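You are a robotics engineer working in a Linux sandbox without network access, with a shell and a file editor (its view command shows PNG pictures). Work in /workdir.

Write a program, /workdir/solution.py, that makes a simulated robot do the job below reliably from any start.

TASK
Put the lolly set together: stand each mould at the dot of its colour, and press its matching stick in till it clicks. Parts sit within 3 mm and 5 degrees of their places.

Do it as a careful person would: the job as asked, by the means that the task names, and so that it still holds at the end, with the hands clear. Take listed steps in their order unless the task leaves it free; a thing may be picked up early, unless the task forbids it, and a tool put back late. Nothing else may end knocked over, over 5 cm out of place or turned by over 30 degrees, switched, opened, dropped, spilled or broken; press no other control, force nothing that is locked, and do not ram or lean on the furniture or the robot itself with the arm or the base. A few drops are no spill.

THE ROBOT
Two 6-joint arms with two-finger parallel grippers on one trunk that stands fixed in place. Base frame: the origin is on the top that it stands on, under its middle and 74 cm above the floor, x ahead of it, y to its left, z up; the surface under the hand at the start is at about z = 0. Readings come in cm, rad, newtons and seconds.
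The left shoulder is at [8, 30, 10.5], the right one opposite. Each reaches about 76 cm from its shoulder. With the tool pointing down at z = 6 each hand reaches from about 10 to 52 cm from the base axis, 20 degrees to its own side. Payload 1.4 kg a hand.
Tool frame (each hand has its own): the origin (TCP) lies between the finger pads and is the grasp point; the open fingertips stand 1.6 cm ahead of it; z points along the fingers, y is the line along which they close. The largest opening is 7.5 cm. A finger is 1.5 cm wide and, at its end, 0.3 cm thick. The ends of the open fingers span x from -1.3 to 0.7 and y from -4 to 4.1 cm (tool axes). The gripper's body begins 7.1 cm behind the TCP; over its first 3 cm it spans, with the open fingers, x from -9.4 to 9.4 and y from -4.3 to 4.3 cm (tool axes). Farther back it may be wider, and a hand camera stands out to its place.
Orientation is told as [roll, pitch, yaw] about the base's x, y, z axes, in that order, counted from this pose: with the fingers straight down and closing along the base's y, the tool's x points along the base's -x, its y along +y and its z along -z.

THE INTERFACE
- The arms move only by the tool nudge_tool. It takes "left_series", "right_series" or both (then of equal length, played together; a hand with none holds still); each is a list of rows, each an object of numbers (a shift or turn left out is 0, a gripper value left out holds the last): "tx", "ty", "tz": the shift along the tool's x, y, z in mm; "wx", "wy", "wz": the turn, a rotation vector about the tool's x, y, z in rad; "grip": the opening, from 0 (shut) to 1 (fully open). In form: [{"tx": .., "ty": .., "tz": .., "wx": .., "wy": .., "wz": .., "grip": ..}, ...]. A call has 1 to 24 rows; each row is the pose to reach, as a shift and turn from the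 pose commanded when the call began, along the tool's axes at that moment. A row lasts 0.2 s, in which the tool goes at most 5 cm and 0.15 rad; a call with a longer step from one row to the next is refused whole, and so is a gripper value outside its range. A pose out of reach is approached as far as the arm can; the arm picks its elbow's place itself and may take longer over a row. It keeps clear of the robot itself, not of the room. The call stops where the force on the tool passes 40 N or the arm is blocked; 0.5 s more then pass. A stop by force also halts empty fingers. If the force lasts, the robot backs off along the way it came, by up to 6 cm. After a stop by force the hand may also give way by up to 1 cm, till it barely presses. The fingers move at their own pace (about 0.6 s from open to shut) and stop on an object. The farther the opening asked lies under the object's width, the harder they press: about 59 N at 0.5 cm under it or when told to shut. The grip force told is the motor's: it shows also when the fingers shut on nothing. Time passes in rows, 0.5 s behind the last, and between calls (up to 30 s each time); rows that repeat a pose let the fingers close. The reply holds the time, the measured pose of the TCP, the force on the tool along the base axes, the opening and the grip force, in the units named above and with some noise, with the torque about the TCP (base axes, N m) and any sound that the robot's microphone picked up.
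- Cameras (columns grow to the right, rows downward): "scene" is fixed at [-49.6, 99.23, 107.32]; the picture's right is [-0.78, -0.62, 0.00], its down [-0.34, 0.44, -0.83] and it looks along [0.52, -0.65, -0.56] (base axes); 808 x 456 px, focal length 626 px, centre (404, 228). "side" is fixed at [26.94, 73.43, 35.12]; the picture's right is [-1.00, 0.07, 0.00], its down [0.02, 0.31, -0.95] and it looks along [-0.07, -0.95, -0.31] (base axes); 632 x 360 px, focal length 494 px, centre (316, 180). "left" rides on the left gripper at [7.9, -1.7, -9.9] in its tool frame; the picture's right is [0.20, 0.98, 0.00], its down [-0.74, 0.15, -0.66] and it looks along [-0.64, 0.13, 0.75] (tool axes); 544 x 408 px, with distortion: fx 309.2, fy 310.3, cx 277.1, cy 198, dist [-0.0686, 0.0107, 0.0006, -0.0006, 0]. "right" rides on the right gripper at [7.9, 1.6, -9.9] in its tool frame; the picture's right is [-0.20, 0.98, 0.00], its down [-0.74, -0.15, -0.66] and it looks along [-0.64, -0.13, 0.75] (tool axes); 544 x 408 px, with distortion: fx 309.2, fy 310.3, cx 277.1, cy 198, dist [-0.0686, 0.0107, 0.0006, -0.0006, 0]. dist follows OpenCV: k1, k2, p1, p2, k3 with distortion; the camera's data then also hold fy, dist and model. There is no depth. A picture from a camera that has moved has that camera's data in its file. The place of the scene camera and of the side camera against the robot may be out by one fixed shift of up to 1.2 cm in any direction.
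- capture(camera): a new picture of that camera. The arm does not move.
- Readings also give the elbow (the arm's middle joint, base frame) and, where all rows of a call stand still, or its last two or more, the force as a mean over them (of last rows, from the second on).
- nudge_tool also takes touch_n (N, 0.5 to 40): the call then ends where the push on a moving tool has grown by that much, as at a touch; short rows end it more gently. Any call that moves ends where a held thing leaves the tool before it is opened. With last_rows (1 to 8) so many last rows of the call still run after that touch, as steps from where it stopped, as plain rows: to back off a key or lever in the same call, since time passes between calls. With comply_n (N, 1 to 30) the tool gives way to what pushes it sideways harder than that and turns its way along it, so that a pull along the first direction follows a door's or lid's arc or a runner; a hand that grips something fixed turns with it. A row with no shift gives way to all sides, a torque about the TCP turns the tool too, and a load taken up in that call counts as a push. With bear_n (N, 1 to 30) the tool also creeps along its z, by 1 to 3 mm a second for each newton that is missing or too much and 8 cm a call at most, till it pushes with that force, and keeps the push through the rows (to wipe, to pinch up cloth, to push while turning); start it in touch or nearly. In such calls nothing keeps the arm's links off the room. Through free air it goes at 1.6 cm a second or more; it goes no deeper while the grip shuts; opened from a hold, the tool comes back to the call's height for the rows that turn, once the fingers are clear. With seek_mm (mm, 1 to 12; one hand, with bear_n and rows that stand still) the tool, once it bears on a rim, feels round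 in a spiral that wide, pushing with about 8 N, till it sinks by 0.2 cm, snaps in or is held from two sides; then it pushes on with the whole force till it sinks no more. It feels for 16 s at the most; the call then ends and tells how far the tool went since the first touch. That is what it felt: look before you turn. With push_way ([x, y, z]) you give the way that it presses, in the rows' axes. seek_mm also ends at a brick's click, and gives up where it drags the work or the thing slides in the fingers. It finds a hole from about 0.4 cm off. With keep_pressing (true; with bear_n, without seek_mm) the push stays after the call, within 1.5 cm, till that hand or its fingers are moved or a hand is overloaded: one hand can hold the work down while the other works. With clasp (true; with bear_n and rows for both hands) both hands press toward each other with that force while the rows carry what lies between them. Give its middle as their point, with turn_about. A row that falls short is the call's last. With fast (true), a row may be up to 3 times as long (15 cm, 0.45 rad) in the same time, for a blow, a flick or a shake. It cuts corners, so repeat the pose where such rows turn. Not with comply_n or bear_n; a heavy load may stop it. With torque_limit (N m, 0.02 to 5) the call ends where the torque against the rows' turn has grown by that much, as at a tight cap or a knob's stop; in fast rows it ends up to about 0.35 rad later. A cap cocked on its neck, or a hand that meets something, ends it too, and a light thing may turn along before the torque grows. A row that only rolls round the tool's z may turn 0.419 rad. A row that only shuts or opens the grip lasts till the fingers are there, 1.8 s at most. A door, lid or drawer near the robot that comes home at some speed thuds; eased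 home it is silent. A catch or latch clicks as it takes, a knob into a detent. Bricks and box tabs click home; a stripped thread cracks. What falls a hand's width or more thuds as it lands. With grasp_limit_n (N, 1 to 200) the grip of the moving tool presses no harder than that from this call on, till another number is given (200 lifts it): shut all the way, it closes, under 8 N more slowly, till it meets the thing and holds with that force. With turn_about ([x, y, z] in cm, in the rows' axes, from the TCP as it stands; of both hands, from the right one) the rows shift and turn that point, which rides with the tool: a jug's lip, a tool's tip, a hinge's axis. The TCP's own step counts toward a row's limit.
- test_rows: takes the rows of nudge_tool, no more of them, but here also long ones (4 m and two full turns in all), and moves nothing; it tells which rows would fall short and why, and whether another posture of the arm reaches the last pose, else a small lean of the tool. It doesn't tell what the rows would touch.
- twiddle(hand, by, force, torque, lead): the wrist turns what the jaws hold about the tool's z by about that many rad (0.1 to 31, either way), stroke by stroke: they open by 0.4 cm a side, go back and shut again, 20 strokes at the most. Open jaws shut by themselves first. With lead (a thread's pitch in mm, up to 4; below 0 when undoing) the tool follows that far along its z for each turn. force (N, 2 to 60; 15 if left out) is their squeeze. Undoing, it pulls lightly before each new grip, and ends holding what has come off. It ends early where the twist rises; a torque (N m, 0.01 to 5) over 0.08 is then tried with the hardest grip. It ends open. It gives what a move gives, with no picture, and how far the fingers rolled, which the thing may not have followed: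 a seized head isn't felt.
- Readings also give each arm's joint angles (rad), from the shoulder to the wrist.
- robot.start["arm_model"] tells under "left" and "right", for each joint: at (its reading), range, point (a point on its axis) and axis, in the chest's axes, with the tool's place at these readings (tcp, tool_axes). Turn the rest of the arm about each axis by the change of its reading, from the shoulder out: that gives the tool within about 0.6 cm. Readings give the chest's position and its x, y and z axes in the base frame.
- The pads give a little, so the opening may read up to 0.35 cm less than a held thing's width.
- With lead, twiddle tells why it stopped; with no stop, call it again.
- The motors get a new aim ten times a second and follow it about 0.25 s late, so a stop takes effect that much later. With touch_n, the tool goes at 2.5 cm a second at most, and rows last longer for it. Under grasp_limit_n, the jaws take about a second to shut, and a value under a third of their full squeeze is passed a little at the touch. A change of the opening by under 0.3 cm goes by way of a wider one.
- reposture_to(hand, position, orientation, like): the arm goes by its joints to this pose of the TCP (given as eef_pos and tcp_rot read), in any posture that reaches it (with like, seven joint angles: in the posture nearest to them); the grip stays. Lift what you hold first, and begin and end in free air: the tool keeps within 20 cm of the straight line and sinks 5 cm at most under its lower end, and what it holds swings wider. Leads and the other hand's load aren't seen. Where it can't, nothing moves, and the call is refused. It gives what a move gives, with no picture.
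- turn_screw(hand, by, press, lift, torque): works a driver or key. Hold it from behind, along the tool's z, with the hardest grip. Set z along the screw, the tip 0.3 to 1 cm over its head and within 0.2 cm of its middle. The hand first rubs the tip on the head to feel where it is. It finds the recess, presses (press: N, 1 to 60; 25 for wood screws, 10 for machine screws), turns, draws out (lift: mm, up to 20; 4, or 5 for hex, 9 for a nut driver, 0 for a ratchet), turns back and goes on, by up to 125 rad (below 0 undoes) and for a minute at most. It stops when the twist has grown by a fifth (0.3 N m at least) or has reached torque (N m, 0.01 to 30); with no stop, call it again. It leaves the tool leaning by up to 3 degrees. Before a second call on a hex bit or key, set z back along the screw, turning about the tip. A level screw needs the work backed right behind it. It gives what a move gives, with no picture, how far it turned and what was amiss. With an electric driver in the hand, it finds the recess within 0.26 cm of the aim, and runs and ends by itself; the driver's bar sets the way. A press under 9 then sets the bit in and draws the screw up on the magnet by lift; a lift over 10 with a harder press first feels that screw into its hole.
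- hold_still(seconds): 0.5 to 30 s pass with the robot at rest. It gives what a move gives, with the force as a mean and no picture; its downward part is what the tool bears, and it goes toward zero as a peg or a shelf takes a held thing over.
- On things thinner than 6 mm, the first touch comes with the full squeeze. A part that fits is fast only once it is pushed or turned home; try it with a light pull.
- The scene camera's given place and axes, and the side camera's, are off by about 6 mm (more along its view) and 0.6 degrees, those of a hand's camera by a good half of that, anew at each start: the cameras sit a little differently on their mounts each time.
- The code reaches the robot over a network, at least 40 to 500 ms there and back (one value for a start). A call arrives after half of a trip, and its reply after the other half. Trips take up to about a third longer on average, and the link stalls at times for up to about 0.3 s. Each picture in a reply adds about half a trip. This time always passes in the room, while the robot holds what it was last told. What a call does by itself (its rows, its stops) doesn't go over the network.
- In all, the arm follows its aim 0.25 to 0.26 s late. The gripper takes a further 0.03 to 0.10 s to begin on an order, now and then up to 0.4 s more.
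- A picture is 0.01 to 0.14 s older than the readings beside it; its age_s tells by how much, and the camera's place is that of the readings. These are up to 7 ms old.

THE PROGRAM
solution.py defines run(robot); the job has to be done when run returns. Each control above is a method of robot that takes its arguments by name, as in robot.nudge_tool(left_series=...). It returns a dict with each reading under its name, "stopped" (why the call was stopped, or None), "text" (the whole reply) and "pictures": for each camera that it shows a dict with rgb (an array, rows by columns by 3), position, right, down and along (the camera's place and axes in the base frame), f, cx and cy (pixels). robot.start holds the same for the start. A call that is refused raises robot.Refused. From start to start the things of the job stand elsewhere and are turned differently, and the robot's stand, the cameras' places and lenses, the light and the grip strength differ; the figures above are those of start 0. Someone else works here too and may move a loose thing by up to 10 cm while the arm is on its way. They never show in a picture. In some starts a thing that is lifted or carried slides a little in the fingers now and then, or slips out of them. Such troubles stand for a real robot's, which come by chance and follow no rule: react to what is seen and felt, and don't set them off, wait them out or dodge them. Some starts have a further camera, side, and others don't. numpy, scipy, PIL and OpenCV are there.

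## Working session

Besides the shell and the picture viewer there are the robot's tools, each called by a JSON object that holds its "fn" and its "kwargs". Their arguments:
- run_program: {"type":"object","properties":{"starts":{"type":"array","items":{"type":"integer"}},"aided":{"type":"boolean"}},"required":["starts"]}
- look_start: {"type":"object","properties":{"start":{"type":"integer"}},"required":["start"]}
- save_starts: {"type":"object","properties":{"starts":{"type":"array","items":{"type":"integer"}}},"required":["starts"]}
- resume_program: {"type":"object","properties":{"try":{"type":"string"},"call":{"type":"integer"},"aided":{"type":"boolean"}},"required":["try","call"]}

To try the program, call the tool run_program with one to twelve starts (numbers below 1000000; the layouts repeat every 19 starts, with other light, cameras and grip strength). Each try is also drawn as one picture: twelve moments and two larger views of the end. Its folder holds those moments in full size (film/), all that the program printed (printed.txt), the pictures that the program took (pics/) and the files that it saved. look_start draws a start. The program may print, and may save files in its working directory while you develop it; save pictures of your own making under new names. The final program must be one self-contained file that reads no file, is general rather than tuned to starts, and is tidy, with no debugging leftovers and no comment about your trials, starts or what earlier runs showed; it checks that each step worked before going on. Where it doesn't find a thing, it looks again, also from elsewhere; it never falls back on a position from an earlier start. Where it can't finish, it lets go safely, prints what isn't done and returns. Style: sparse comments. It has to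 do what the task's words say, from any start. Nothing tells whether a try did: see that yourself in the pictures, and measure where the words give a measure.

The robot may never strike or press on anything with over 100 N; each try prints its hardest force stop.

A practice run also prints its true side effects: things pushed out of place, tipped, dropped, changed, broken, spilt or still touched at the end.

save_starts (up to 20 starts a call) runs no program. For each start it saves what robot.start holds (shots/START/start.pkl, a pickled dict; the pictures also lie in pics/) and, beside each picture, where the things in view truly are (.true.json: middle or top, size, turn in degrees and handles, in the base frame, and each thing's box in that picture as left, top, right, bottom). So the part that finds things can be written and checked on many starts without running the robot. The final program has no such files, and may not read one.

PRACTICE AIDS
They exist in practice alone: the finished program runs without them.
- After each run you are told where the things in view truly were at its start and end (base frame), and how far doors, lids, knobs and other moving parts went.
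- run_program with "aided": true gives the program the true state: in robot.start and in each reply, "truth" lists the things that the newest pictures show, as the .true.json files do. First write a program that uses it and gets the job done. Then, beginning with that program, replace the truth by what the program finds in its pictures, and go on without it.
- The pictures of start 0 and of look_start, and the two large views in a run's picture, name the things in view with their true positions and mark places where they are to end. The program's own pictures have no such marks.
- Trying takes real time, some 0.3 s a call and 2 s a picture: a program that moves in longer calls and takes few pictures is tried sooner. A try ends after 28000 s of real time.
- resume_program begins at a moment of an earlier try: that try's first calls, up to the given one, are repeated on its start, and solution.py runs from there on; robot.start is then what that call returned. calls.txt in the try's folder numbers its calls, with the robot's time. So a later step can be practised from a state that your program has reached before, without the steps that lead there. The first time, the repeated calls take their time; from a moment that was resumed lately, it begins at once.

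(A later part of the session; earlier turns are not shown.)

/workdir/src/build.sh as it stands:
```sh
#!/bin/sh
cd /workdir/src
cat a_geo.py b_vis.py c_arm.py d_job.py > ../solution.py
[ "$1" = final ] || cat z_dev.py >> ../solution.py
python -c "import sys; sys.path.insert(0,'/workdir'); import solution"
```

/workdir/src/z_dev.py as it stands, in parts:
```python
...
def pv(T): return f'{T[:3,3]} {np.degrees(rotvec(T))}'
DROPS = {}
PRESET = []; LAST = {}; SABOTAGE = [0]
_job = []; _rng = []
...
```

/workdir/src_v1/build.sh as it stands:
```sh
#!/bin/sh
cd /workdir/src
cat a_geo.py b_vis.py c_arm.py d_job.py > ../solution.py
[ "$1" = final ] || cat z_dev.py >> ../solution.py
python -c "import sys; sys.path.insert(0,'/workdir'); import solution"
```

{"fn": "run_program", "kwargs": {"starts": [112,113,114,115,116,117,118,119,120,121,122,123]}}

```text
start 112: the program ran to its end; ended at 560 s after 395 calls; force stops 0; side effects: none; picture: runs/027_start112/film.png
truly, at the start (base frame, cm): lolly stand middle [32.0, -12.9, 3.2], turned -81.0 degrees; red lolly mould middle [41.7, 9.1, 2.0], turned -92.0 degrees; yellow lolly mould middle [32.1, 21.7, 2.0], turned -92.0 degrees; green lolly mould middle [31.7, 9.3, 2.0], turned -92.0 degrees; blue lolly mould middle [42.1, 21.5, 2.0], turned -92.0 degrees; red lolly stick middle [33.7, -41.7, 7.0], turned -101.0 degrees; yellow lolly stick middle [45.9, -44.0, 7.0], turned -101.0 degrees; green lolly stick middle [27.6, -40.6, 7.0], turned -101.0 degrees; blue lolly stick middle [39.8, -42.8, 7.0], turned -101.0 degrees; mould board middle [36.9, 15.4, 0.4], turned -92.0 degrees; stick board middle [36.7, -42.3, 3.4], turned -101.0 degrees; wooden tray middle [40.0, 62.2, 1.3], turned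 -90.0 degrees; folded green t-shirt middle [11.6, 60.8, 3.0], turned -89.0 degrees; folded green t-shirt middle [12.1, 61.3, 1.0], turned -91.0 degrees; lolly set leaflet middle [61.8, -9.5, 13.3], turned -89.0 degrees
truly, at the end (base frame, cm): lolly stand middle [32.0, -12.9, 3.2], turned -81.0 degrees; red lolly mould middle [30.8, -5.1, 5.3], turned -81.0 degrees; yellow lolly mould middle [31.6, -10.3, 5.3], turned -81.0 degrees; green lolly mould middle [32.5, -15.4, 5.3], turned -81.0 degrees; blue lolly mould middle [33.2, -20.5, 5.3], turned -81.0 degrees; red lolly stick middle [30.8, -5.1, 9.3], turned -81.0 degrees; yellow lolly stick middle [31.6, -10.3, 9.2], turned -82.0 degrees; green lolly stick middle [32.5, -15.4, 9.2], turned -81.0 degrees; blue lolly stick middle [33.2, -20.5, 9.2], turned -81.0 degrees; stick board middle [36.7, -42.3, 3.4], turned -101.0 degrees; mould board middle [36.9, 15.4, 0.4], turned -92.0 degrees; folded green t-shirt middle [11.6, 60.8, 3.0], turned -89.0 degrees; folded green t-shirt middle [12.1, 61.3, 1.0], turned -91.0 degrees; wooden tray middle [40.0, 62.2, 1.3], turned -90.0 degrees
#395 The lolly set is together.
#395 calls 395 cpu 56

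start 113: the program ran to its end; ended at 519 s after 412 calls; force stops 0; side effects: none; picture: runs/027_start113/film.png
truly, at the start (base frame, cm): lolly stand middle [38.6, -19.2, 3.2], turned -65.0 degrees; red lolly mould middle [41.1, 8.9, 2.0], turned -93.0 degrees; yellow lolly mould middle [31.7, 21.7, 2.0], turned -93.0 degrees; green lolly mould middle [31.1, 9.3, 2.0], turned -93.0 degrees; blue lolly mould middle [41.7, 21.3, 2.0], turned -93.0 degrees; red lolly stick middle [34.2, -46.5, 7.0], turned -66.0 degrees; yellow lolly stick middle [45.5, -41.5, 7.0], turned -66.0 degrees; green lolly stick middle [28.5, -49.0, 7.0], turned -66.0 degrees; blue lolly stick middle [39.9, -44.0, 7.0], turned -66.0 degrees; mould board middle [36.4, 15.3, 0.4], turned -93.0 degrees; stick board middle [37.0, -45.2, 3.4], turned -66.0 degrees; wooden tray middle [40.0, 62.2, 1.3], turned -90.0 degrees; folded green t-shirt middle [11.6, 60.8, 3.0], turned -89.0 degrees; folded green t-shirt middle [12.1, 61.3, 1.0], turned -91.0 degrees
truly, at the end (base frame, cm): lolly stand middle [38.6, -19.2, 3.2], turned -65.0 degrees; red lolly mould middle [35.4, -12.1, 5.3], turned -65.0 degrees; yellow lolly mould middle [37.5, -16.9, 5.3], turned -65.0 degrees; green lolly mould middle [39.7, -21.6, 5.3], turned -65.0 degrees; blue lolly mould middle [41.9, -26.3, 5.3], turned -65.0 degrees; red lolly stick middle [35.4, -12.0, 9.2], turned -65.0 degrees; yellow lolly stick middle [37.6, -16.8, 9.2], turned -66.0 degrees; green lolly stick middle [39.6, -21.6, 9.2], turned -65.0 degrees; blue lolly stick middle [41.9, -26.3, 9.2], turned -66.0 degrees; stick board middle [37.0, -45.2, 3.4], turned -66.0 degrees; mould board middle [36.4,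 15.3, 0.4], turned -93.0 degrees; folded green t-shirt middle [11.6, 60.8, 3.0], turned -89.0 degrees; folded green t-shirt middle [12.1, 61.3, 1.0], turned -91.0 degrees; wooden tray middle [40.0, 62.2, 1.3], turned -90.0 degrees; lolly set leaflet middle [60.5, -11.2, 13.3], turned -90.0 degrees
#412 The lolly set is together.
#412 calls 412 cpu 58

start 114: the program ran to its end; ended at 584 s after 426 calls; force stops 0; side effects: none; picture: runs/027_start114/film.png
truly, at the start (base frame, cm): lolly stand middle [35.3, -17.8, 3.2], turned -95.0 degrees; red lolly mould middle [41.0, 9.2, 2.0], turned -84.0 degrees; yellow lolly mould middle [29.7, 20.4, 2.0], turned -84.0 degrees; green lolly mould middle [31.1, 8.1, 2.0], turned -84.0 degrees; blue lolly mould middle [39.6, 21.5, 2.0], turned -84.0 degrees; red lolly stick middle [33.6, -43.4, 7.0], turned -69.0 degrees; yellow lolly stick middle [45.2, -39.0, 7.0], turned -69.0 degrees; green lolly stick middle [27.8, -45.6, 7.0], turned -69.0 degrees; blue lolly stick middle [39.4, -41.2, 7.0], turned -69.0 degrees; mould board middle [35.4, 14.8, 0.4], turned -84.0 degrees; stick board middle [36.5, -42.3, 3.4], turned -69.0 degrees; wooden tray middle [40.0, 62.2, 1.3], turned -90.0 degrees; folded green t-shirt middle [11.6, 60.8, 3.0], turned -89.0 degrees; folded green t-shirt middle [12.1, 61.3, 1.0], turned -91.0 degrees
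truly, at the end (base frame, cm): lolly stand middle [35.3, -17.8, 3.2], turned -95.0 degrees; red lolly mould middle [36.0, -10.0, 5.3], turned -95.0 degrees; yellow lolly mould middle [35.5, -15.2, 5.3], turned -95.0 degrees; green lolly mould middle [35.0, -20.3, 5.3], turned -95.0 degrees; blue lolly mould middle [34.6, -25.5, 5.3], turned -95.0 degrees; red lolly stick middle [36.0, -10.0, 9.2], turned -95.0 degrees; yellow lolly stick middle [35.5, -15.1, 9.2], turned -96.0 degrees; green lolly stick middle [35.0, -20.3, 9.2], turned -95.0 degrees; blue lolly stick middle [34.5, -25.5, 9.1], turned -95.0 degrees; stick board middle [36.5, -42.2, 3.4], turned -70.0 degrees; mould board middle [35.3, 14.8, 0.4], turned -84.0 degrees; folded green t-shirt middle [11.6, 60.8, 3.0], turned -89.0 degrees; folded green t-shirt middle [12.1, 61.3, 1.0], turned -91.0 degrees; wooden tray middle [40.0, 62.2, 1.3], turned -90.0 degrees
#426 The lolly set is together.
#426 calls 426 cpu 62

start 115: the program ran to its end; ended at 584 s after 397 calls; force stops 0; side effects: none; picture: runs/027_start115/film.png
truly, at the start (base frame, cm): lolly stand middle [33.9, -14.7, 3.2], turned -97.0 degrees; red lolly mould middle [42.0, 9.3, 2.0], turned -90.0 degrees; yellow lolly mould middle [32.0, 21.7, 2.0], turned -90.0 degrees; green lolly mould middle [32.0, 9.3, 2.0], turned -90.0 degrees; blue lolly mould middle [42.0, 21.7, 2.0], turned -90.0 degrees; red lolly stick middle [34.2, -44.0, 7.0], turned -92.0 degrees; yellow lolly stick middle [46.6, -44.5, 7.0], turned -92.0 degrees; green lolly stick middle [28.0, -43.7, 7.0], turned -92.0 degrees; blue lolly stick middle [40.4, -44.2, 7.0], turned -92.0 degrees; mould board middle [37.0, 15.5,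 0.4], turned -90.0 degrees; stick board middle [37.3, -44.1, 3.4], turned -92.0 degrees; wooden tray middle [40.0, 62.2, 1.3], turned -90.0 degrees; folded green t-shirt middle [11.6, 60.8, 3.0], turned -89.0 degrees; folded green t-shirt middle [12.1, 61.3, 1.0], turned -91.0 degrees
truly, at the end (base frame, cm): lolly stand middle [33.9, -14.7, 3.2], turned -97.0 degrees; red lolly mould middle [34.8, -6.9, 5.3], turned -97.0 degrees; yellow lolly mould middle [34.2, -12.0, 5.3], turned -97.0 degrees; green lolly mould middle [33.6, -17.2, 5.3], turned -97.0 degrees; blue lolly mould middle [32.9, -22.3, 5.3], turned -97.0 degrees; red lolly stick middle [34.9, -6.9, 9.2], turned -97.0 degrees; yellow lolly stick middle [34.3, -12.1, 9.2], turned -98.0 degrees; green lolly stick middle [33.7, -17.2, 9.2], turned -97.0 degrees; blue lolly stick middle [32.9, -22.3, 9.2], turned -97.0 degrees; stick board middle [37.3, -44.1, 3.4], turned -92.0 degrees; mould board middle [37.0, 15.5, 0.4], turned -90.0 degrees; folded green t-shirt middle [11.6, 60.8, 3.0], turned -89.0 degrees; folded green t-shirt middle [12.1, 61.3, 1.0], turned -91.0 degrees; wooden tray middle [40.0, 62.2, 1.3], turned -90.0 degrees
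#397 The lolly set is together.
#397 calls 397 cpu 53

start 116: the program ran to its end; ended at 507 s after 429 calls; force stops 0; side effects: none; picture: runs/027_start116/film.png
truly, at the start (base frame, cm): lolly stand middle [39.0, -16.9, 3.2], turned -85.0 degrees; red lolly mould middle [38.8, 9.6, 2.0], turned -83.0 degrees; yellow lolly mould middle [27.3, 20.8, 2.0], turned -83.0 degrees; green lolly mould middle [28.8, 8.4, 2.0], turned -83.0 degrees; blue lolly mould middle [37.3, 22.0, 2.0], turned -83.0 degrees; red lolly stick middle [34.5, -45.0, 7.0], turned -97.0 degrees; yellow lolly stick middle [46.8, -46.5, 7.0], turned -97.0 degrees; green lolly stick middle [28.4, -44.2, 7.0], turned -97.0 degrees; blue lolly stick middle [40.7, -45.7, 7.0], turned -97.0 degrees; mould board middle [33.1, 15.2, 0.4], turned -83.0 degrees; stick board middle [37.6, -45.3, 3.4], turned -97.0 degrees; wooden tray middle [40.0, 62.2, 1.3], turned -90.0 degrees; folded green t-shirt middle [11.6, 60.8, 3.0], turned -89.0 degrees; folded green t-shirt middle [12.1, 61.3, 1.0], turned -91.0 degrees
truly, at the end (base frame, cm): lolly stand middle [39.0, -16.9, 3.2], turned -85.0 degrees; red lolly mould middle [38.4, -9.1, 5.3], turned -85.0 degrees; yellow lolly mould middle [38.8, -14.2, 5.3], turned -85.0 degrees; green lolly mould middle [39.2, -19.4, 5.3], turned -85.0 degrees; blue lolly mould middle [39.6, -24.6, 5.3], turned -85.0 degrees; red lolly stick middle [38.4, -9.1, 9.2], turned -86.0 degrees; yellow lolly stick middle [38.8, -14.2, 9.2], turned -86.0 degrees; green lolly stick middle [39.2, -19.4, 9.2], turned -86.0 degrees; blue lolly stick middle [39.7, -24.6, 9.2], turned -86.0 degrees; stick board middle [37.6, -45.3, 3.4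], turned -97.0 degrees; mould board middle [33.0, 15.2, 0.4], turned -83.0 degrees; folded green t-shirt middle [11.6, 60.8, 3.0], turned -89.0 degrees; folded green t-shirt middle [12.1, 61.3, 1.0], turned -91.0 degrees; wooden tray middle [40.0, 62.2, 1.3], turned -90.0 degrees; lolly set leaflet middle [59.4, -12.7, 13.3], turned -95.0 degrees
#429 The lolly set is together.
#429 calls 429 cpu 60

start 117: the program ran to its end; ended at 622 s after 427 calls; force stops 0; side effects: none; picture: runs/027_start117/film.png
truly, at the start (base frame, cm): lolly stand middle [37.3, -14.8, 3.2], turned -110.0 degrees; red lolly mould middle [41.1, 9.6, 2.0], turned -84.0 degrees; yellow lolly mould middle [29.9, 20.9, 2.0], turned -84.0 degrees; green lolly mould middle [31.1, 8.6, 2.0], turned -84.0 degrees; blue lolly mould middle [39.8, 21.9, 2.0], turned -84.0 degrees; red lolly stick middle [33.2, -47.0, 7.0], turned -90.0 degrees; yellow lolly stick middle [45.6, -47.1, 7.0], turned -90.0 degrees; green lolly stick middle [27.0, -47.0, 7.0], turned -90.0 degrees; blue lolly stick middle [39.4, -47.0, 7.0], turned -90.0 degrees; mould board middle [35.5, 15.2, 0.4], turned -84.0 degrees; stick board middle [36.3, -47.0, 3.4], turned -90.0 degrees; wooden tray middle [40.0, 62.2, 1.3], turned -90.0 degrees; folded green t-shirt middle [11.6, 60.8, 3.0], turned -89.0 degrees; folded green t-shirt middle [12.1, 61.3, 1.0], turned -91.0 degrees
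truly, at the end (base frame, cm): lolly stand middle [37.3, -14.8, 3.2], turned -110.0 degrees; red lolly mould middle [40.0, -7.4, 5.3], turned -110.0 degrees; yellow lolly mould middle [38.3, -12.3, 5.3], turned -110.0 degrees; green lolly mould middle [36.4, -17.3, 5.3], turned -110.0 degrees; blue lolly mould middle [34.7, -22.1, 5.3], turned -110.0 degrees; red lolly stick middle [39.9, -7.4, 9.2], turned -110.0 degrees; yellow lolly stick middle [38.3, -12.3, 9.2], turned -110.0 degrees; green lolly stick middle [36.4, -17.3, 9.2], turned -110.0 degrees; blue lolly stick middle [34.6, -22.1, 9.2], turned -110.0 degrees; stick board middle [36.3, -47.0, 3.4], turned -90.0 degrees; mould board middle [35.5, 15.2, 0.4], turned -84.0 degrees; folded green t-shirt middle [11.6, 60.8, 3.0], turned -89.0 degrees; folded green t-shirt middle [12.1, 61.3, 1.0], turned -91.0 degrees; wooden tray middle [40.0, 62.2, 1.3], turned -90.0 degrees; lolly set leaflet middle [61.9, -17.2, 13.3], turned -87.0 degrees
#427 The lolly set is together.
#427 calls 427 cpu 63

start 118: the program ran to its end; ended at 607 s after 436 calls; force stops 0; side effects: none; picture: runs/027_start118/film.png
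truly, at the start (base frame, cm): lolly stand middle [34.3, -13.0, 3.2], turned -72.0 degrees; red lolly mould middle [37.2, 8.4, 2.0], turned -96.0 degrees; yellow lolly mould middle [28.6, 21.8, 2.0], turned -96.0 degrees; green lolly mould middle [27.2, 9.5, 2.0], turned -96.0 degrees; blue lolly mould middle [38.5, 20.8, 2.0], turned -96.0 degrees; red lolly stick middle [33.7, -47.4, 7.0], turned -81.0 degrees; yellow lolly stick middle [46.0, -45.6, 7.0], turned -81.0 degrees; green lolly stick middle [27.6, -48.4, 7.0], turned -81.0 degrees; blue lolly stick middle [39.9, -46.5, 7.0], turned -81.0 degrees; mould board middle [32.9, 15.1, 0.4], turned -96.0 degrees; stick board middle [36.8, -47.0, 3.4], turned -81.0 degrees; wooden tray middle [40.0, 62.2, 1.3], turned -90.0 degrees; folded green t-shirt middle [11.6, 60.8, 3.0], turned -89.0 degrees; folded green t-shirt middle [12.1, 61.3, 1.0], turned -91.0 degrees
truly, at the end (base frame, cm): lolly stand middle [34.3, -13.0, 3.2], turned -72.0 degrees; red lolly mould middle [32.0, -5.5, 5.3], turned -72.0 degrees; yellow lolly mould middle [33.5, -10.5, 5.3], turned -72.0 degrees; green lolly mould middle [35.1, -15.5, 5.3], turned -72.0 degrees; blue lolly mould middle [36.7, -20.4, 5.3], turned -72.0 degrees; red lolly stick middle [32.0, -5.5, 9.2], turned -72.0 degrees; yellow lolly stick middle [33.6, -10.5, 9.2], turned -72.0 degrees; green lolly stick middle [35.1, -15.5, 9.2], turned -72.0 degrees; blue lolly stick middle [36.8, -20.4, 9.2], turned -72.0 degrees; stick board middle [36.8, -47.0, 3.4], turned -81.0 degrees; mould board middle [32.9, 15.1, 0.4], turned -96.0 degrees; folded green t-shirt middle [11.6, 60.8, 3.0], turned -89.0 degrees; folded green t-shirt middle [12.1, 61.3,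 1.0], turned -91.0 degrees; wooden tray middle [40.0, 62.2, 1.3], turned -90.0 degrees; lolly set leaflet middle [59.2, -13.7, 13.3], turned -86.0 degrees
#146 Trying again: the green mould has moved
#436 The lolly set is together.
#436 calls 436 cpu 63

start 119: the program ran to its end; ended at 584 s after 421 calls; force stops 0; side effects: none; picture: runs/027_start119/film.png
truly, at the start (base frame, cm): lolly stand middle [37.7, -18.8, 3.2], turned -79.0 degrees; red lolly mould middle [40.0, 9.0, 2.0], turned -93.0 degrees; yellow lolly mould middle [30.6, 21.9, 2.0], turned -93.0 degrees; green lolly mould middle [30.0, 9.5, 2.0], turned -93.0 degrees; blue lolly mould middle [40.6, 21.4, 2.0], turned -93.0 degrees; red lolly stick middle [34.8, -48.1, 7.0], turned -85.0 degrees; yellow lolly stick middle [47.2, -47.0, 7.0], turned -85.0 degrees; green lolly stick middle [28.6, -48.7, 7.0], turned -85.0 degrees; blue lolly stick middle [41.0, -47.5, 7.0], turned -85.0 degrees; mould board middle [35.3, 15.5, 0.4], turned -93.0 degrees; stick board middle [37.9, -47.8, 3.4], turned -85.0 degrees; wooden tray middle [40.0, 62.2, 1.3], turned -90.0 degrees; folded green t-shirt middle [11.6, 60.8, 3.0], turned -89.0 degrees; folded green t-shirt middle [12.1, 61.3, 1.0], turned -91.0 degrees
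truly, at the end (base frame, cm): lolly stand middle [37.7, -18.8, 3.2], turned -79.0 degrees; red lolly mould middle [36.2, -11.1, 5.3], turned -79.0 degrees; yellow lolly mould middle [37.2, -16.2, 5.3], turned -79.0 degrees; green lolly mould middle [38.1, -21.3, 5.3], turned -79.0 degrees; blue lolly mould middle [39.2, -26.5, 5.3], turned -79.0 degrees; red lolly stick middle [36.3, -11.1, 9.2], turned -80.0 degrees; yellow lolly stick middle [37.2, -16.2, 9.2], turned -80.0 degrees; green lolly stick middle [38.2, -21.3, 9.2], turned -80.0 degrees; blue lolly stick middle [39.2, -26.5, 9.1], turned -79.0 degrees; stick board middle [37.9, -47.8, 3.4], turned -85.0 degrees; mould board middle [35.3, 15.5, 0.4], turned -93.0 degrees; folded green t-shirt middle [11.6, 60.8, 3.0], turned -89.0 degrees; folded green t-shirt middle [12.1, 61.3, 1.0], turned -91.0 degrees; wooden tray middle [40.0, 62.2, 1.3], turned -90.0 degrees; lolly set leaflet middle [60.7, -13.0, 13.3], turned -85.0 degrees
#421 The lolly set is together.
#421 calls 421 cpu 59

start 120: the program ran to its end; ended at 596 s after 409 calls; force stops 0; side effects: none; picture: runs/027_start120/film.png
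truly, at the start (base frame, cm): lolly stand middle [32.3, -12.1, 3.2], turned -85.0 degrees; red lolly mould middle [38.8, 9.5, 2.0], turned -85.0 degrees; yellow lolly mould middle [27.8, 21.1, 2.0], turned -85.0 degrees; green lolly mould middle [28.9, 8.7, 2.0], turned -85.0 degrees; blue lolly mould middle [37.8, 21.9, 2.0], turned -85.0 degrees; red lolly stick middle [34.5, -48.0, 7.0], turned -101.0 degrees; yellow lolly stick middle [46.6, -50.3, 7.0], turned -101.0 degrees; green lolly stick middle [28.4, -46.8, 7.0], turned -101.0 degrees; blue lolly stick middle [40.5, -49.1, 7.0], turned -101.0 degrees; mould board middle [33.3, 15.3, 0.4], turned -85.0 degrees; stick board middle [37.5, -48.5, 3.4], turned -101.0 degrees; wooden tray middle [40.0, 62.2, 1.3], turned -90.0 degrees; folded green t-shirt middle [11.6, 60.8, 3.0], turned -89.0 degrees; lolly set leaflet middle [61.1, -8.5, 13.3], turned -88.0 degrees
truly, at the end (base frame, cm): lolly stand middle [32.3, -12.0, 3.2], turned -85.0 degrees; red lolly mould middle [31.6, -4.3, 5.3], turned -85.0 degrees; yellow lolly mould middle [32.1, -9.4, 5.3], turned -85.0 degrees; green lolly mould middle [32.5, -14.6, 5.3], turned -85.0 degrees; blue lolly mould middle [33.0, -19.8, 5.3], turned -85.0 degrees; red lolly stick middle [31.5, -4.3, 9.3], turned -85.0 degrees; yellow lolly stick middle [32.2, -9.4, 9.2], turned -86.0 degrees; green lolly stick middle [32.5, -14.6, 9.2], turned -86.0 degrees; blue lolly stick middle [32.9, -19.8, 9.2], turned -86.0 degrees; mould board middle [33.3, 15.3, 0.4], turned -85.0 degrees; stick board middle [37.5, -48.5, 3.4], turned -101.0 degrees; folded green t-shirt middle [11.6, 60.8, 3.0], turned -89.0 degrees; wooden tray middle [40.0, 62.2, 1.3], turned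 -90.0 degrees
#409 The lolly set is together.
#409 calls 409 cpu 57

start 121: the program ran to its end; ended at 499 s after 409 calls; force stops 0; side effects: none; picture: runs/027_start121/film.png
truly, at the start (base frame, cm): lolly stand middle [36.1, -13.8, 3.2], turned -96.0 degrees; red lolly mould middle [39.6, 9.5, 2.0], turned -91.0 degrees; yellow lolly mould middle [29.8, 22.0, 2.0], turned -91.0 degrees; green lolly mould middle [29.6, 9.6, 2.0], turned -91.0 degrees; blue lolly mould middle [39.8, 21.9, 2.0], turned -91.0 degrees; red lolly stick middle [33.2, -48.9, 7.0], turned -74.0 degrees; yellow lolly stick middle [45.1, -45.4, 7.0], turned -74.0 degrees; green lolly stick middle [27.2, -50.6, 7.0], turned -74.0 degrees; blue lolly stick middle [39.1, -47.1, 7.0], turned -74.0 degrees; mould board middle [34.7, 15.7, 0.4], turned -91.0 degrees; stick board middle [36.1, -48.0, 3.4], turned -74.0 degrees; wooden tray middle [40.0, 62.2, 1.3], turned -90.0 degrees
truly, at the end (base frame, cm): lolly stand middle [36.1, -13.8, 3.2], turned -96.0 degrees; red lolly mould middle [36.9, -6.0, 5.3], turned -97.0 degrees; yellow lolly mould middle [36.4, -11.2, 5.3], turned -96.0 degrees; green lolly mould middle [35.9, -16.3, 5.3], turned -96.0 degrees; blue lolly mould middle [35.3, -21.5, 5.3], turned -96.0 degrees; red lolly stick middle [36.9, -6.0, 9.2], turned -96.0 degrees; yellow lolly stick middle [36.5, -11.2, 9.2], turned -97.0 degrees; green lolly stick middle [35.9, -16.4, 9.2], turned -96.0 degrees; blue lolly stick middle [35.4, -21.5, 9.2], turned -96.0 degrees; stick board middle [36.2, -48.0, 3.4], turned -74.0 degrees; mould board middle [34.7, 15.7, 0.4], turned -91.0 degrees; wooden tray middle [40.0, 62.2, 1.3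], turned -90.0 degrees; lolly set leaflet middle [61.8, -15.4, 13.3], turned -88.0 degrees
#409 The lolly set is together.
#409 calls 409 cpu 56

start 122: the program ran to its end; ended at 686 s after 414 calls; force stops 0; side effects: none; picture: runs/027_start122/film.png
truly, at the start (base frame, cm): lolly stand middle [32.9, -13.4, 3.2], turned -87.0 degrees; red lolly mould middle [39.2, 8.8, 2.0], turned -93.0 degrees; yellow lolly mould middle [29.9, 21.7, 2.0], turned -93.0 degrees; green lolly mould middle [29.3, 9.3, 2.0], turned -93.0 degrees; blue lolly mould middle [39.9, 21.2, 2.0], turned -93.0 degrees; red lolly stick middle [34.0, -45.0, 7.0], turned -77.0 degrees; yellow lolly stick middle [46.1, -42.2, 7.0], turned -77.0 degrees; green lolly stick middle [28.0, -46.4, 7.0], turned -77.0 degrees; blue lolly stick middle [40.1, -43.6, 7.0], turned -77.0 degrees; mould board middle [34.6, 15.2, 0.4], turned -93.0 degrees; stick board middle [37.1, -44.3, 3.4], turned -77.0 degrees; wooden tray middle [40.0, 62.2, 1.3], turned -90.0 degrees; folded green t-shirt middle [11.6, 60.8, 3.0], turned -89.0 degrees; folded green t-shirt middle [12.1, 61.3, 1.0], turned -91.0 degrees
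truly, at the end (base frame, cm): lolly stand middle [32.9, -13.4, 3.2], turned -87.0 degrees; red lolly mould middle [32.4, -5.5, 5.3], turned -87.0 degrees; yellow lolly mould middle [32.7, -10.7, 5.3], turned -87.0 degrees; green lolly mould middle [32.9, -15.9, 5.3], turned -87.0 degrees; blue lolly mould middle [33.3, -21.1, 5.3], turned -87.0 degrees; red lolly stick middle [32.4, -5.5, 9.2], turned -87.0 degrees; yellow lolly stick middle [32.8, -10.7, 9.2], turned -87.0 degrees; green lolly stick middle [32.9, -15.9, 9.2], turned -87.0 degrees; blue lolly stick middle [33.3, -21.1, 9.1], turned -87.0 degrees; stick board middle [37.1, -44.3, 3.4], turned -77.0 degrees; mould board middle [34.6, 15.2, 0.4], turned -93.0 degrees; folded green t-shirt middle [11.6, 60.8, 3.0], turned -89.0 degrees; folded green t-shirt middle [12.1, 61.3, 1.0], turned -91.0 degrees; wooden tray middle [40.0, 62.2, 1.3], turned -90.0 degrees
#414 The lolly set is together.
#414 calls 414 cpu 59

start 123: the program ran to its end; ended at 565 s after 404 calls; force stops 0; side effects: none; picture: runs/027_start123/film.png
truly, at the start (base frame, cm): lolly stand middle [37.4, -20.2, 3.2], turned -125.0 degrees; red lolly mould middle [42.7, 8.3, 2.0], turned -93.0 degrees; yellow lolly mould middle [33.3, 21.2, 2.0], turned -93.0 degrees; green lolly mould middle [32.7, 8.8, 2.0], turned -93.0 degrees; blue lolly mould middle [43.3, 20.7, 2.0], turned -93.0 degrees; red lolly stick middle [34.4, -47.9, 7.0], turned -105.0 degrees; yellow lolly stick middle [46.4, -51.0, 7.0], turned -105.0 degrees; green lolly stick middle [28.4, -46.3, 7.0], turned -105.0 degrees; blue lolly stick middle [40.4, -49.5, 7.0], turned -105.0 degrees; mould board middle [38.0, 14.8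, 0.4], turned -93.0 degrees; stick board middle [37.4, -48.7, 3.4], turned -105.0 degrees; wooden tray middle [40.0, 62.2, 1.3], turned -90.0 degrees; folded green t-shirt middle [11.6, 60.8, 3.0], turned -89.0 degrees; folded green t-shirt middle [12.1, 61.3, 1.0], turned -91.0 degrees
truly, at the end (base frame, cm): lolly stand middle [37.5, -20.2, 3.2], turned -125.0 degrees; red lolly mould middle [41.9, -13.8, 5.3], turned -125.0 degrees; yellow lolly mould middle [39.0, -18.0, 5.3], turned -125.0 degrees; green lolly mould middle [36.0, -22.2, 5.3], turned -125.0 degrees; blue lolly mould middle [33.1, -26.5, 5.3], turned -125.0 degrees; red lolly stick middle [41.9, -13.8, 9.2], turned -125.0 degrees; yellow lolly stick middle [39.0, -18.1, 9.2], turned -125.0 degrees; green lolly stick middle [36.0, -22.3, 9.2], turned -125.0 degrees; blue lolly stick middle [33.0, -26.5, 9.2], turned -125.0 degrees; stick board middle [37.4, -48.7, 3.4], turned -105.0 degrees; mould board middle [38.0, 14.8, 0.4], turned -93.0 degrees; folded green t-shirt middle [11.6, 60.8, 3.0], turned -89.0 degrees; folded green t-shirt middle [12.1, 61.3, 1.0], turned -91.0 degrees; wooden tray middle [40.0, 62.2, 1.3], turned -90.0 degrees; lolly set leaflet middle [61.2, -13.7, 13.3], turned -90.0 degrees
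#132 Trying again: the green mould is not where it was
#404 The lolly set is together.
#404 calls 404 cpu 64
```

```bash
cd /workdir; ls runs | tail -14; for s in 118 123; do echo "== $s"; n=$(grep -o "^#[0-9]* Trying" runs/027_start$s/printed.txt | head -1 | tr -dc 0-9); awk -v a=$((n-10)) -v b=$((n+14)) '{n=$1; sub("#","",n); n+=0} n>=a && n<=b' runs/027_start$s/trace.txt | grep -v " stand \| [lr] n=" | grep "green\|PRINT\|==" | cut -c1-170; done; grep -h "TEXT" runs/027_*/trace.txt | sed 's/^ *#[0-9]* //' | cut -c1-110 | sort | uniq -c | sort -rn | head
```

```text
026_start74
026_start75
027_start112
027_start113
027_start114
027_start115
027_start116
027_start117
027_start118
027_start119
027_start120
027_start121
027_start122
027_start123
== 118
#138 t=205.6 == fit ['mould', 'green']
#138 t=205.6 == grasp ['mould', 'green']
#138 t=205.6 == park ['right']
  #141 find green mould 0.97 mid [26.79  8.29  2.56] zaxis [-0.09 -1.    0.02] xhead -4.9 
  #146 find green mould: none
  #146 find green mould 0.89 mid [34.17  8.19  2.42] zaxis [-0.09 -0.99  0.05] xhead -5.3 
#146 PRINT Trying again: the green mould has moved
#146 t=220.8 == regroup []
#150 t=227.8 == grasp ['mould', 'green']
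  #152 find green mould 0.97 mid [34.51  8.2   2.43] zaxis [-0.1  -0.99  0.03] xhead -5.7 
  #155 find green mould 0.96 mid [34.49  8.41  2.38] zaxis [-0.1  -0.99  0.04] xhead -5.6 
  #160 find green mould 0.94 mid [34.46  8.56  2.38] zaxis [-0.1  -0.99  0.05] xhead -5.9 
== 123
#125 t=185.5 == let_go ['right']
#129 t=191.5 == fit ['mould', 'green']
#129 t=191.5 == grasp ['mould', 'green']
#129 t=191.5 == park ['right']
  #132 find green mould: none
  #132 find green mould 0.59 mid [40.23  8.58  2.1 ] zaxis [-0.12 -0.99  0.01] xhead -6.7 
#132 PRINT Trying again: the green mould is not where it was
#132 t=201.9 == regroup []
#135 t=206.9 == search ['mould', 'green']
  #137 find green stick: none
#137 t=210.3 == study ['left', 'mould', 'green']
  #139 find green stick: none
  #141 find green stick: none
  #143 find green stick: none
  #143 find green mould 0.78 mid [40.22  8.95  1.9 ] zaxis [-0.13 -0.99  0.03] xhead -7.7 
#143 t=221.6 == grasp ['mould', 'green']
  #145 find green mould 0.89 mid [40.22  8.9   2.24] zaxis [-0.13 -0.99 -0.02] xhead -7.6 
     48 TEXT None ['heard: snap']
```

View /workdir/runs/027_start123/film.png

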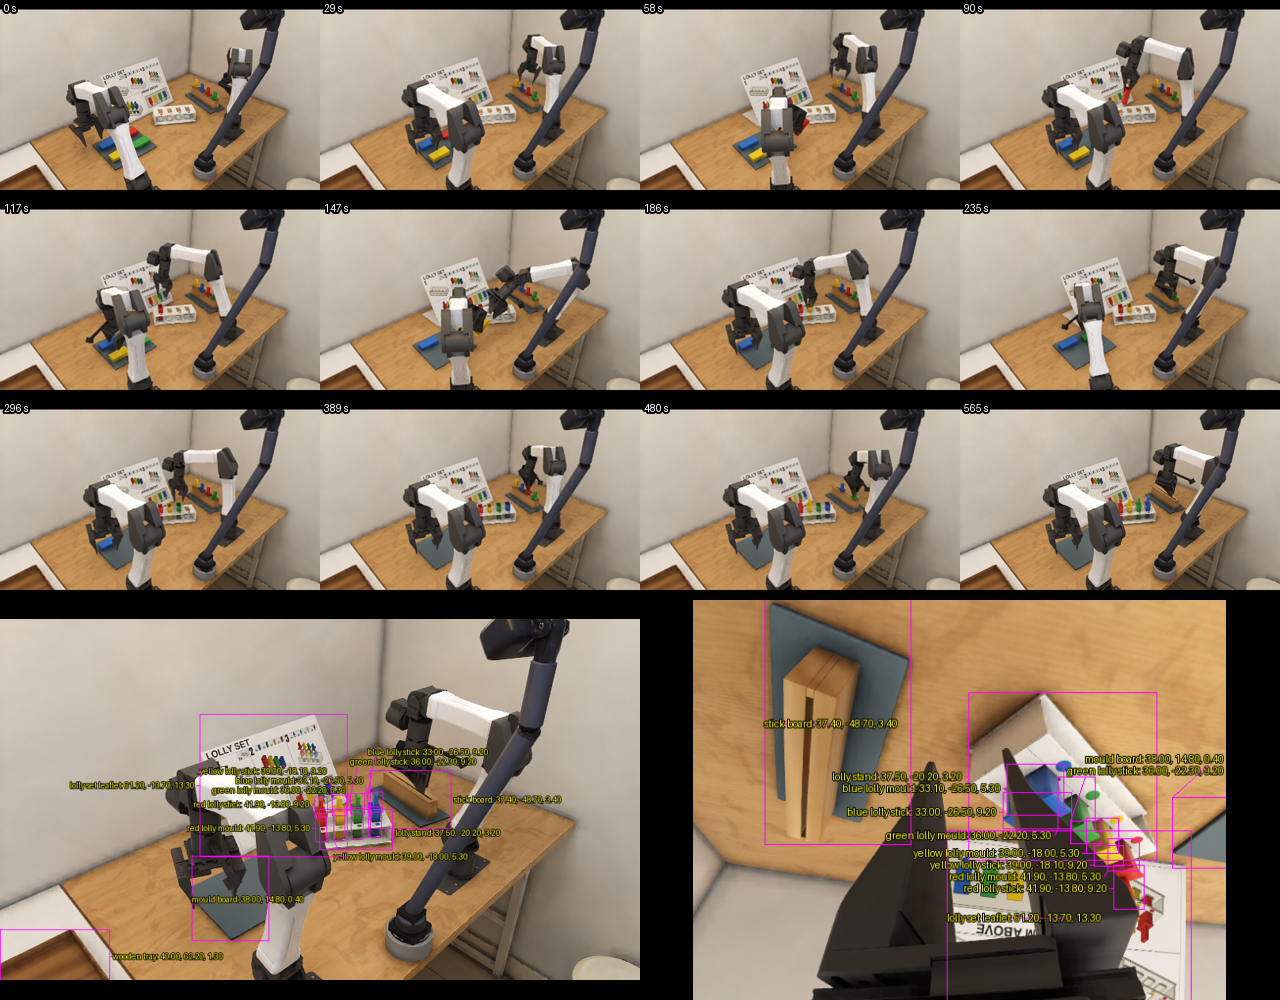

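```bash
cd /workdir/src && sed -i 's/^DROPS = {}/DROPS = dict(mould=2, stick=2)/; s/^PRESET = \[\]; LAST = {}; SABOTAGE = \[0\]/PRESET = []; LAST = {}; SABOTAGE = [0]; PATIENCE = 1400/' z_dev.py && ./build.sh && grep -n "^PRESET\|^DROPS" ../solution.py
```

```text
1517:DROPS = dict(mould=2, stick=2)
1518:PRESET = []; LAST = {}; SABOTAGE = [0]; PATIENCE = 1400
```

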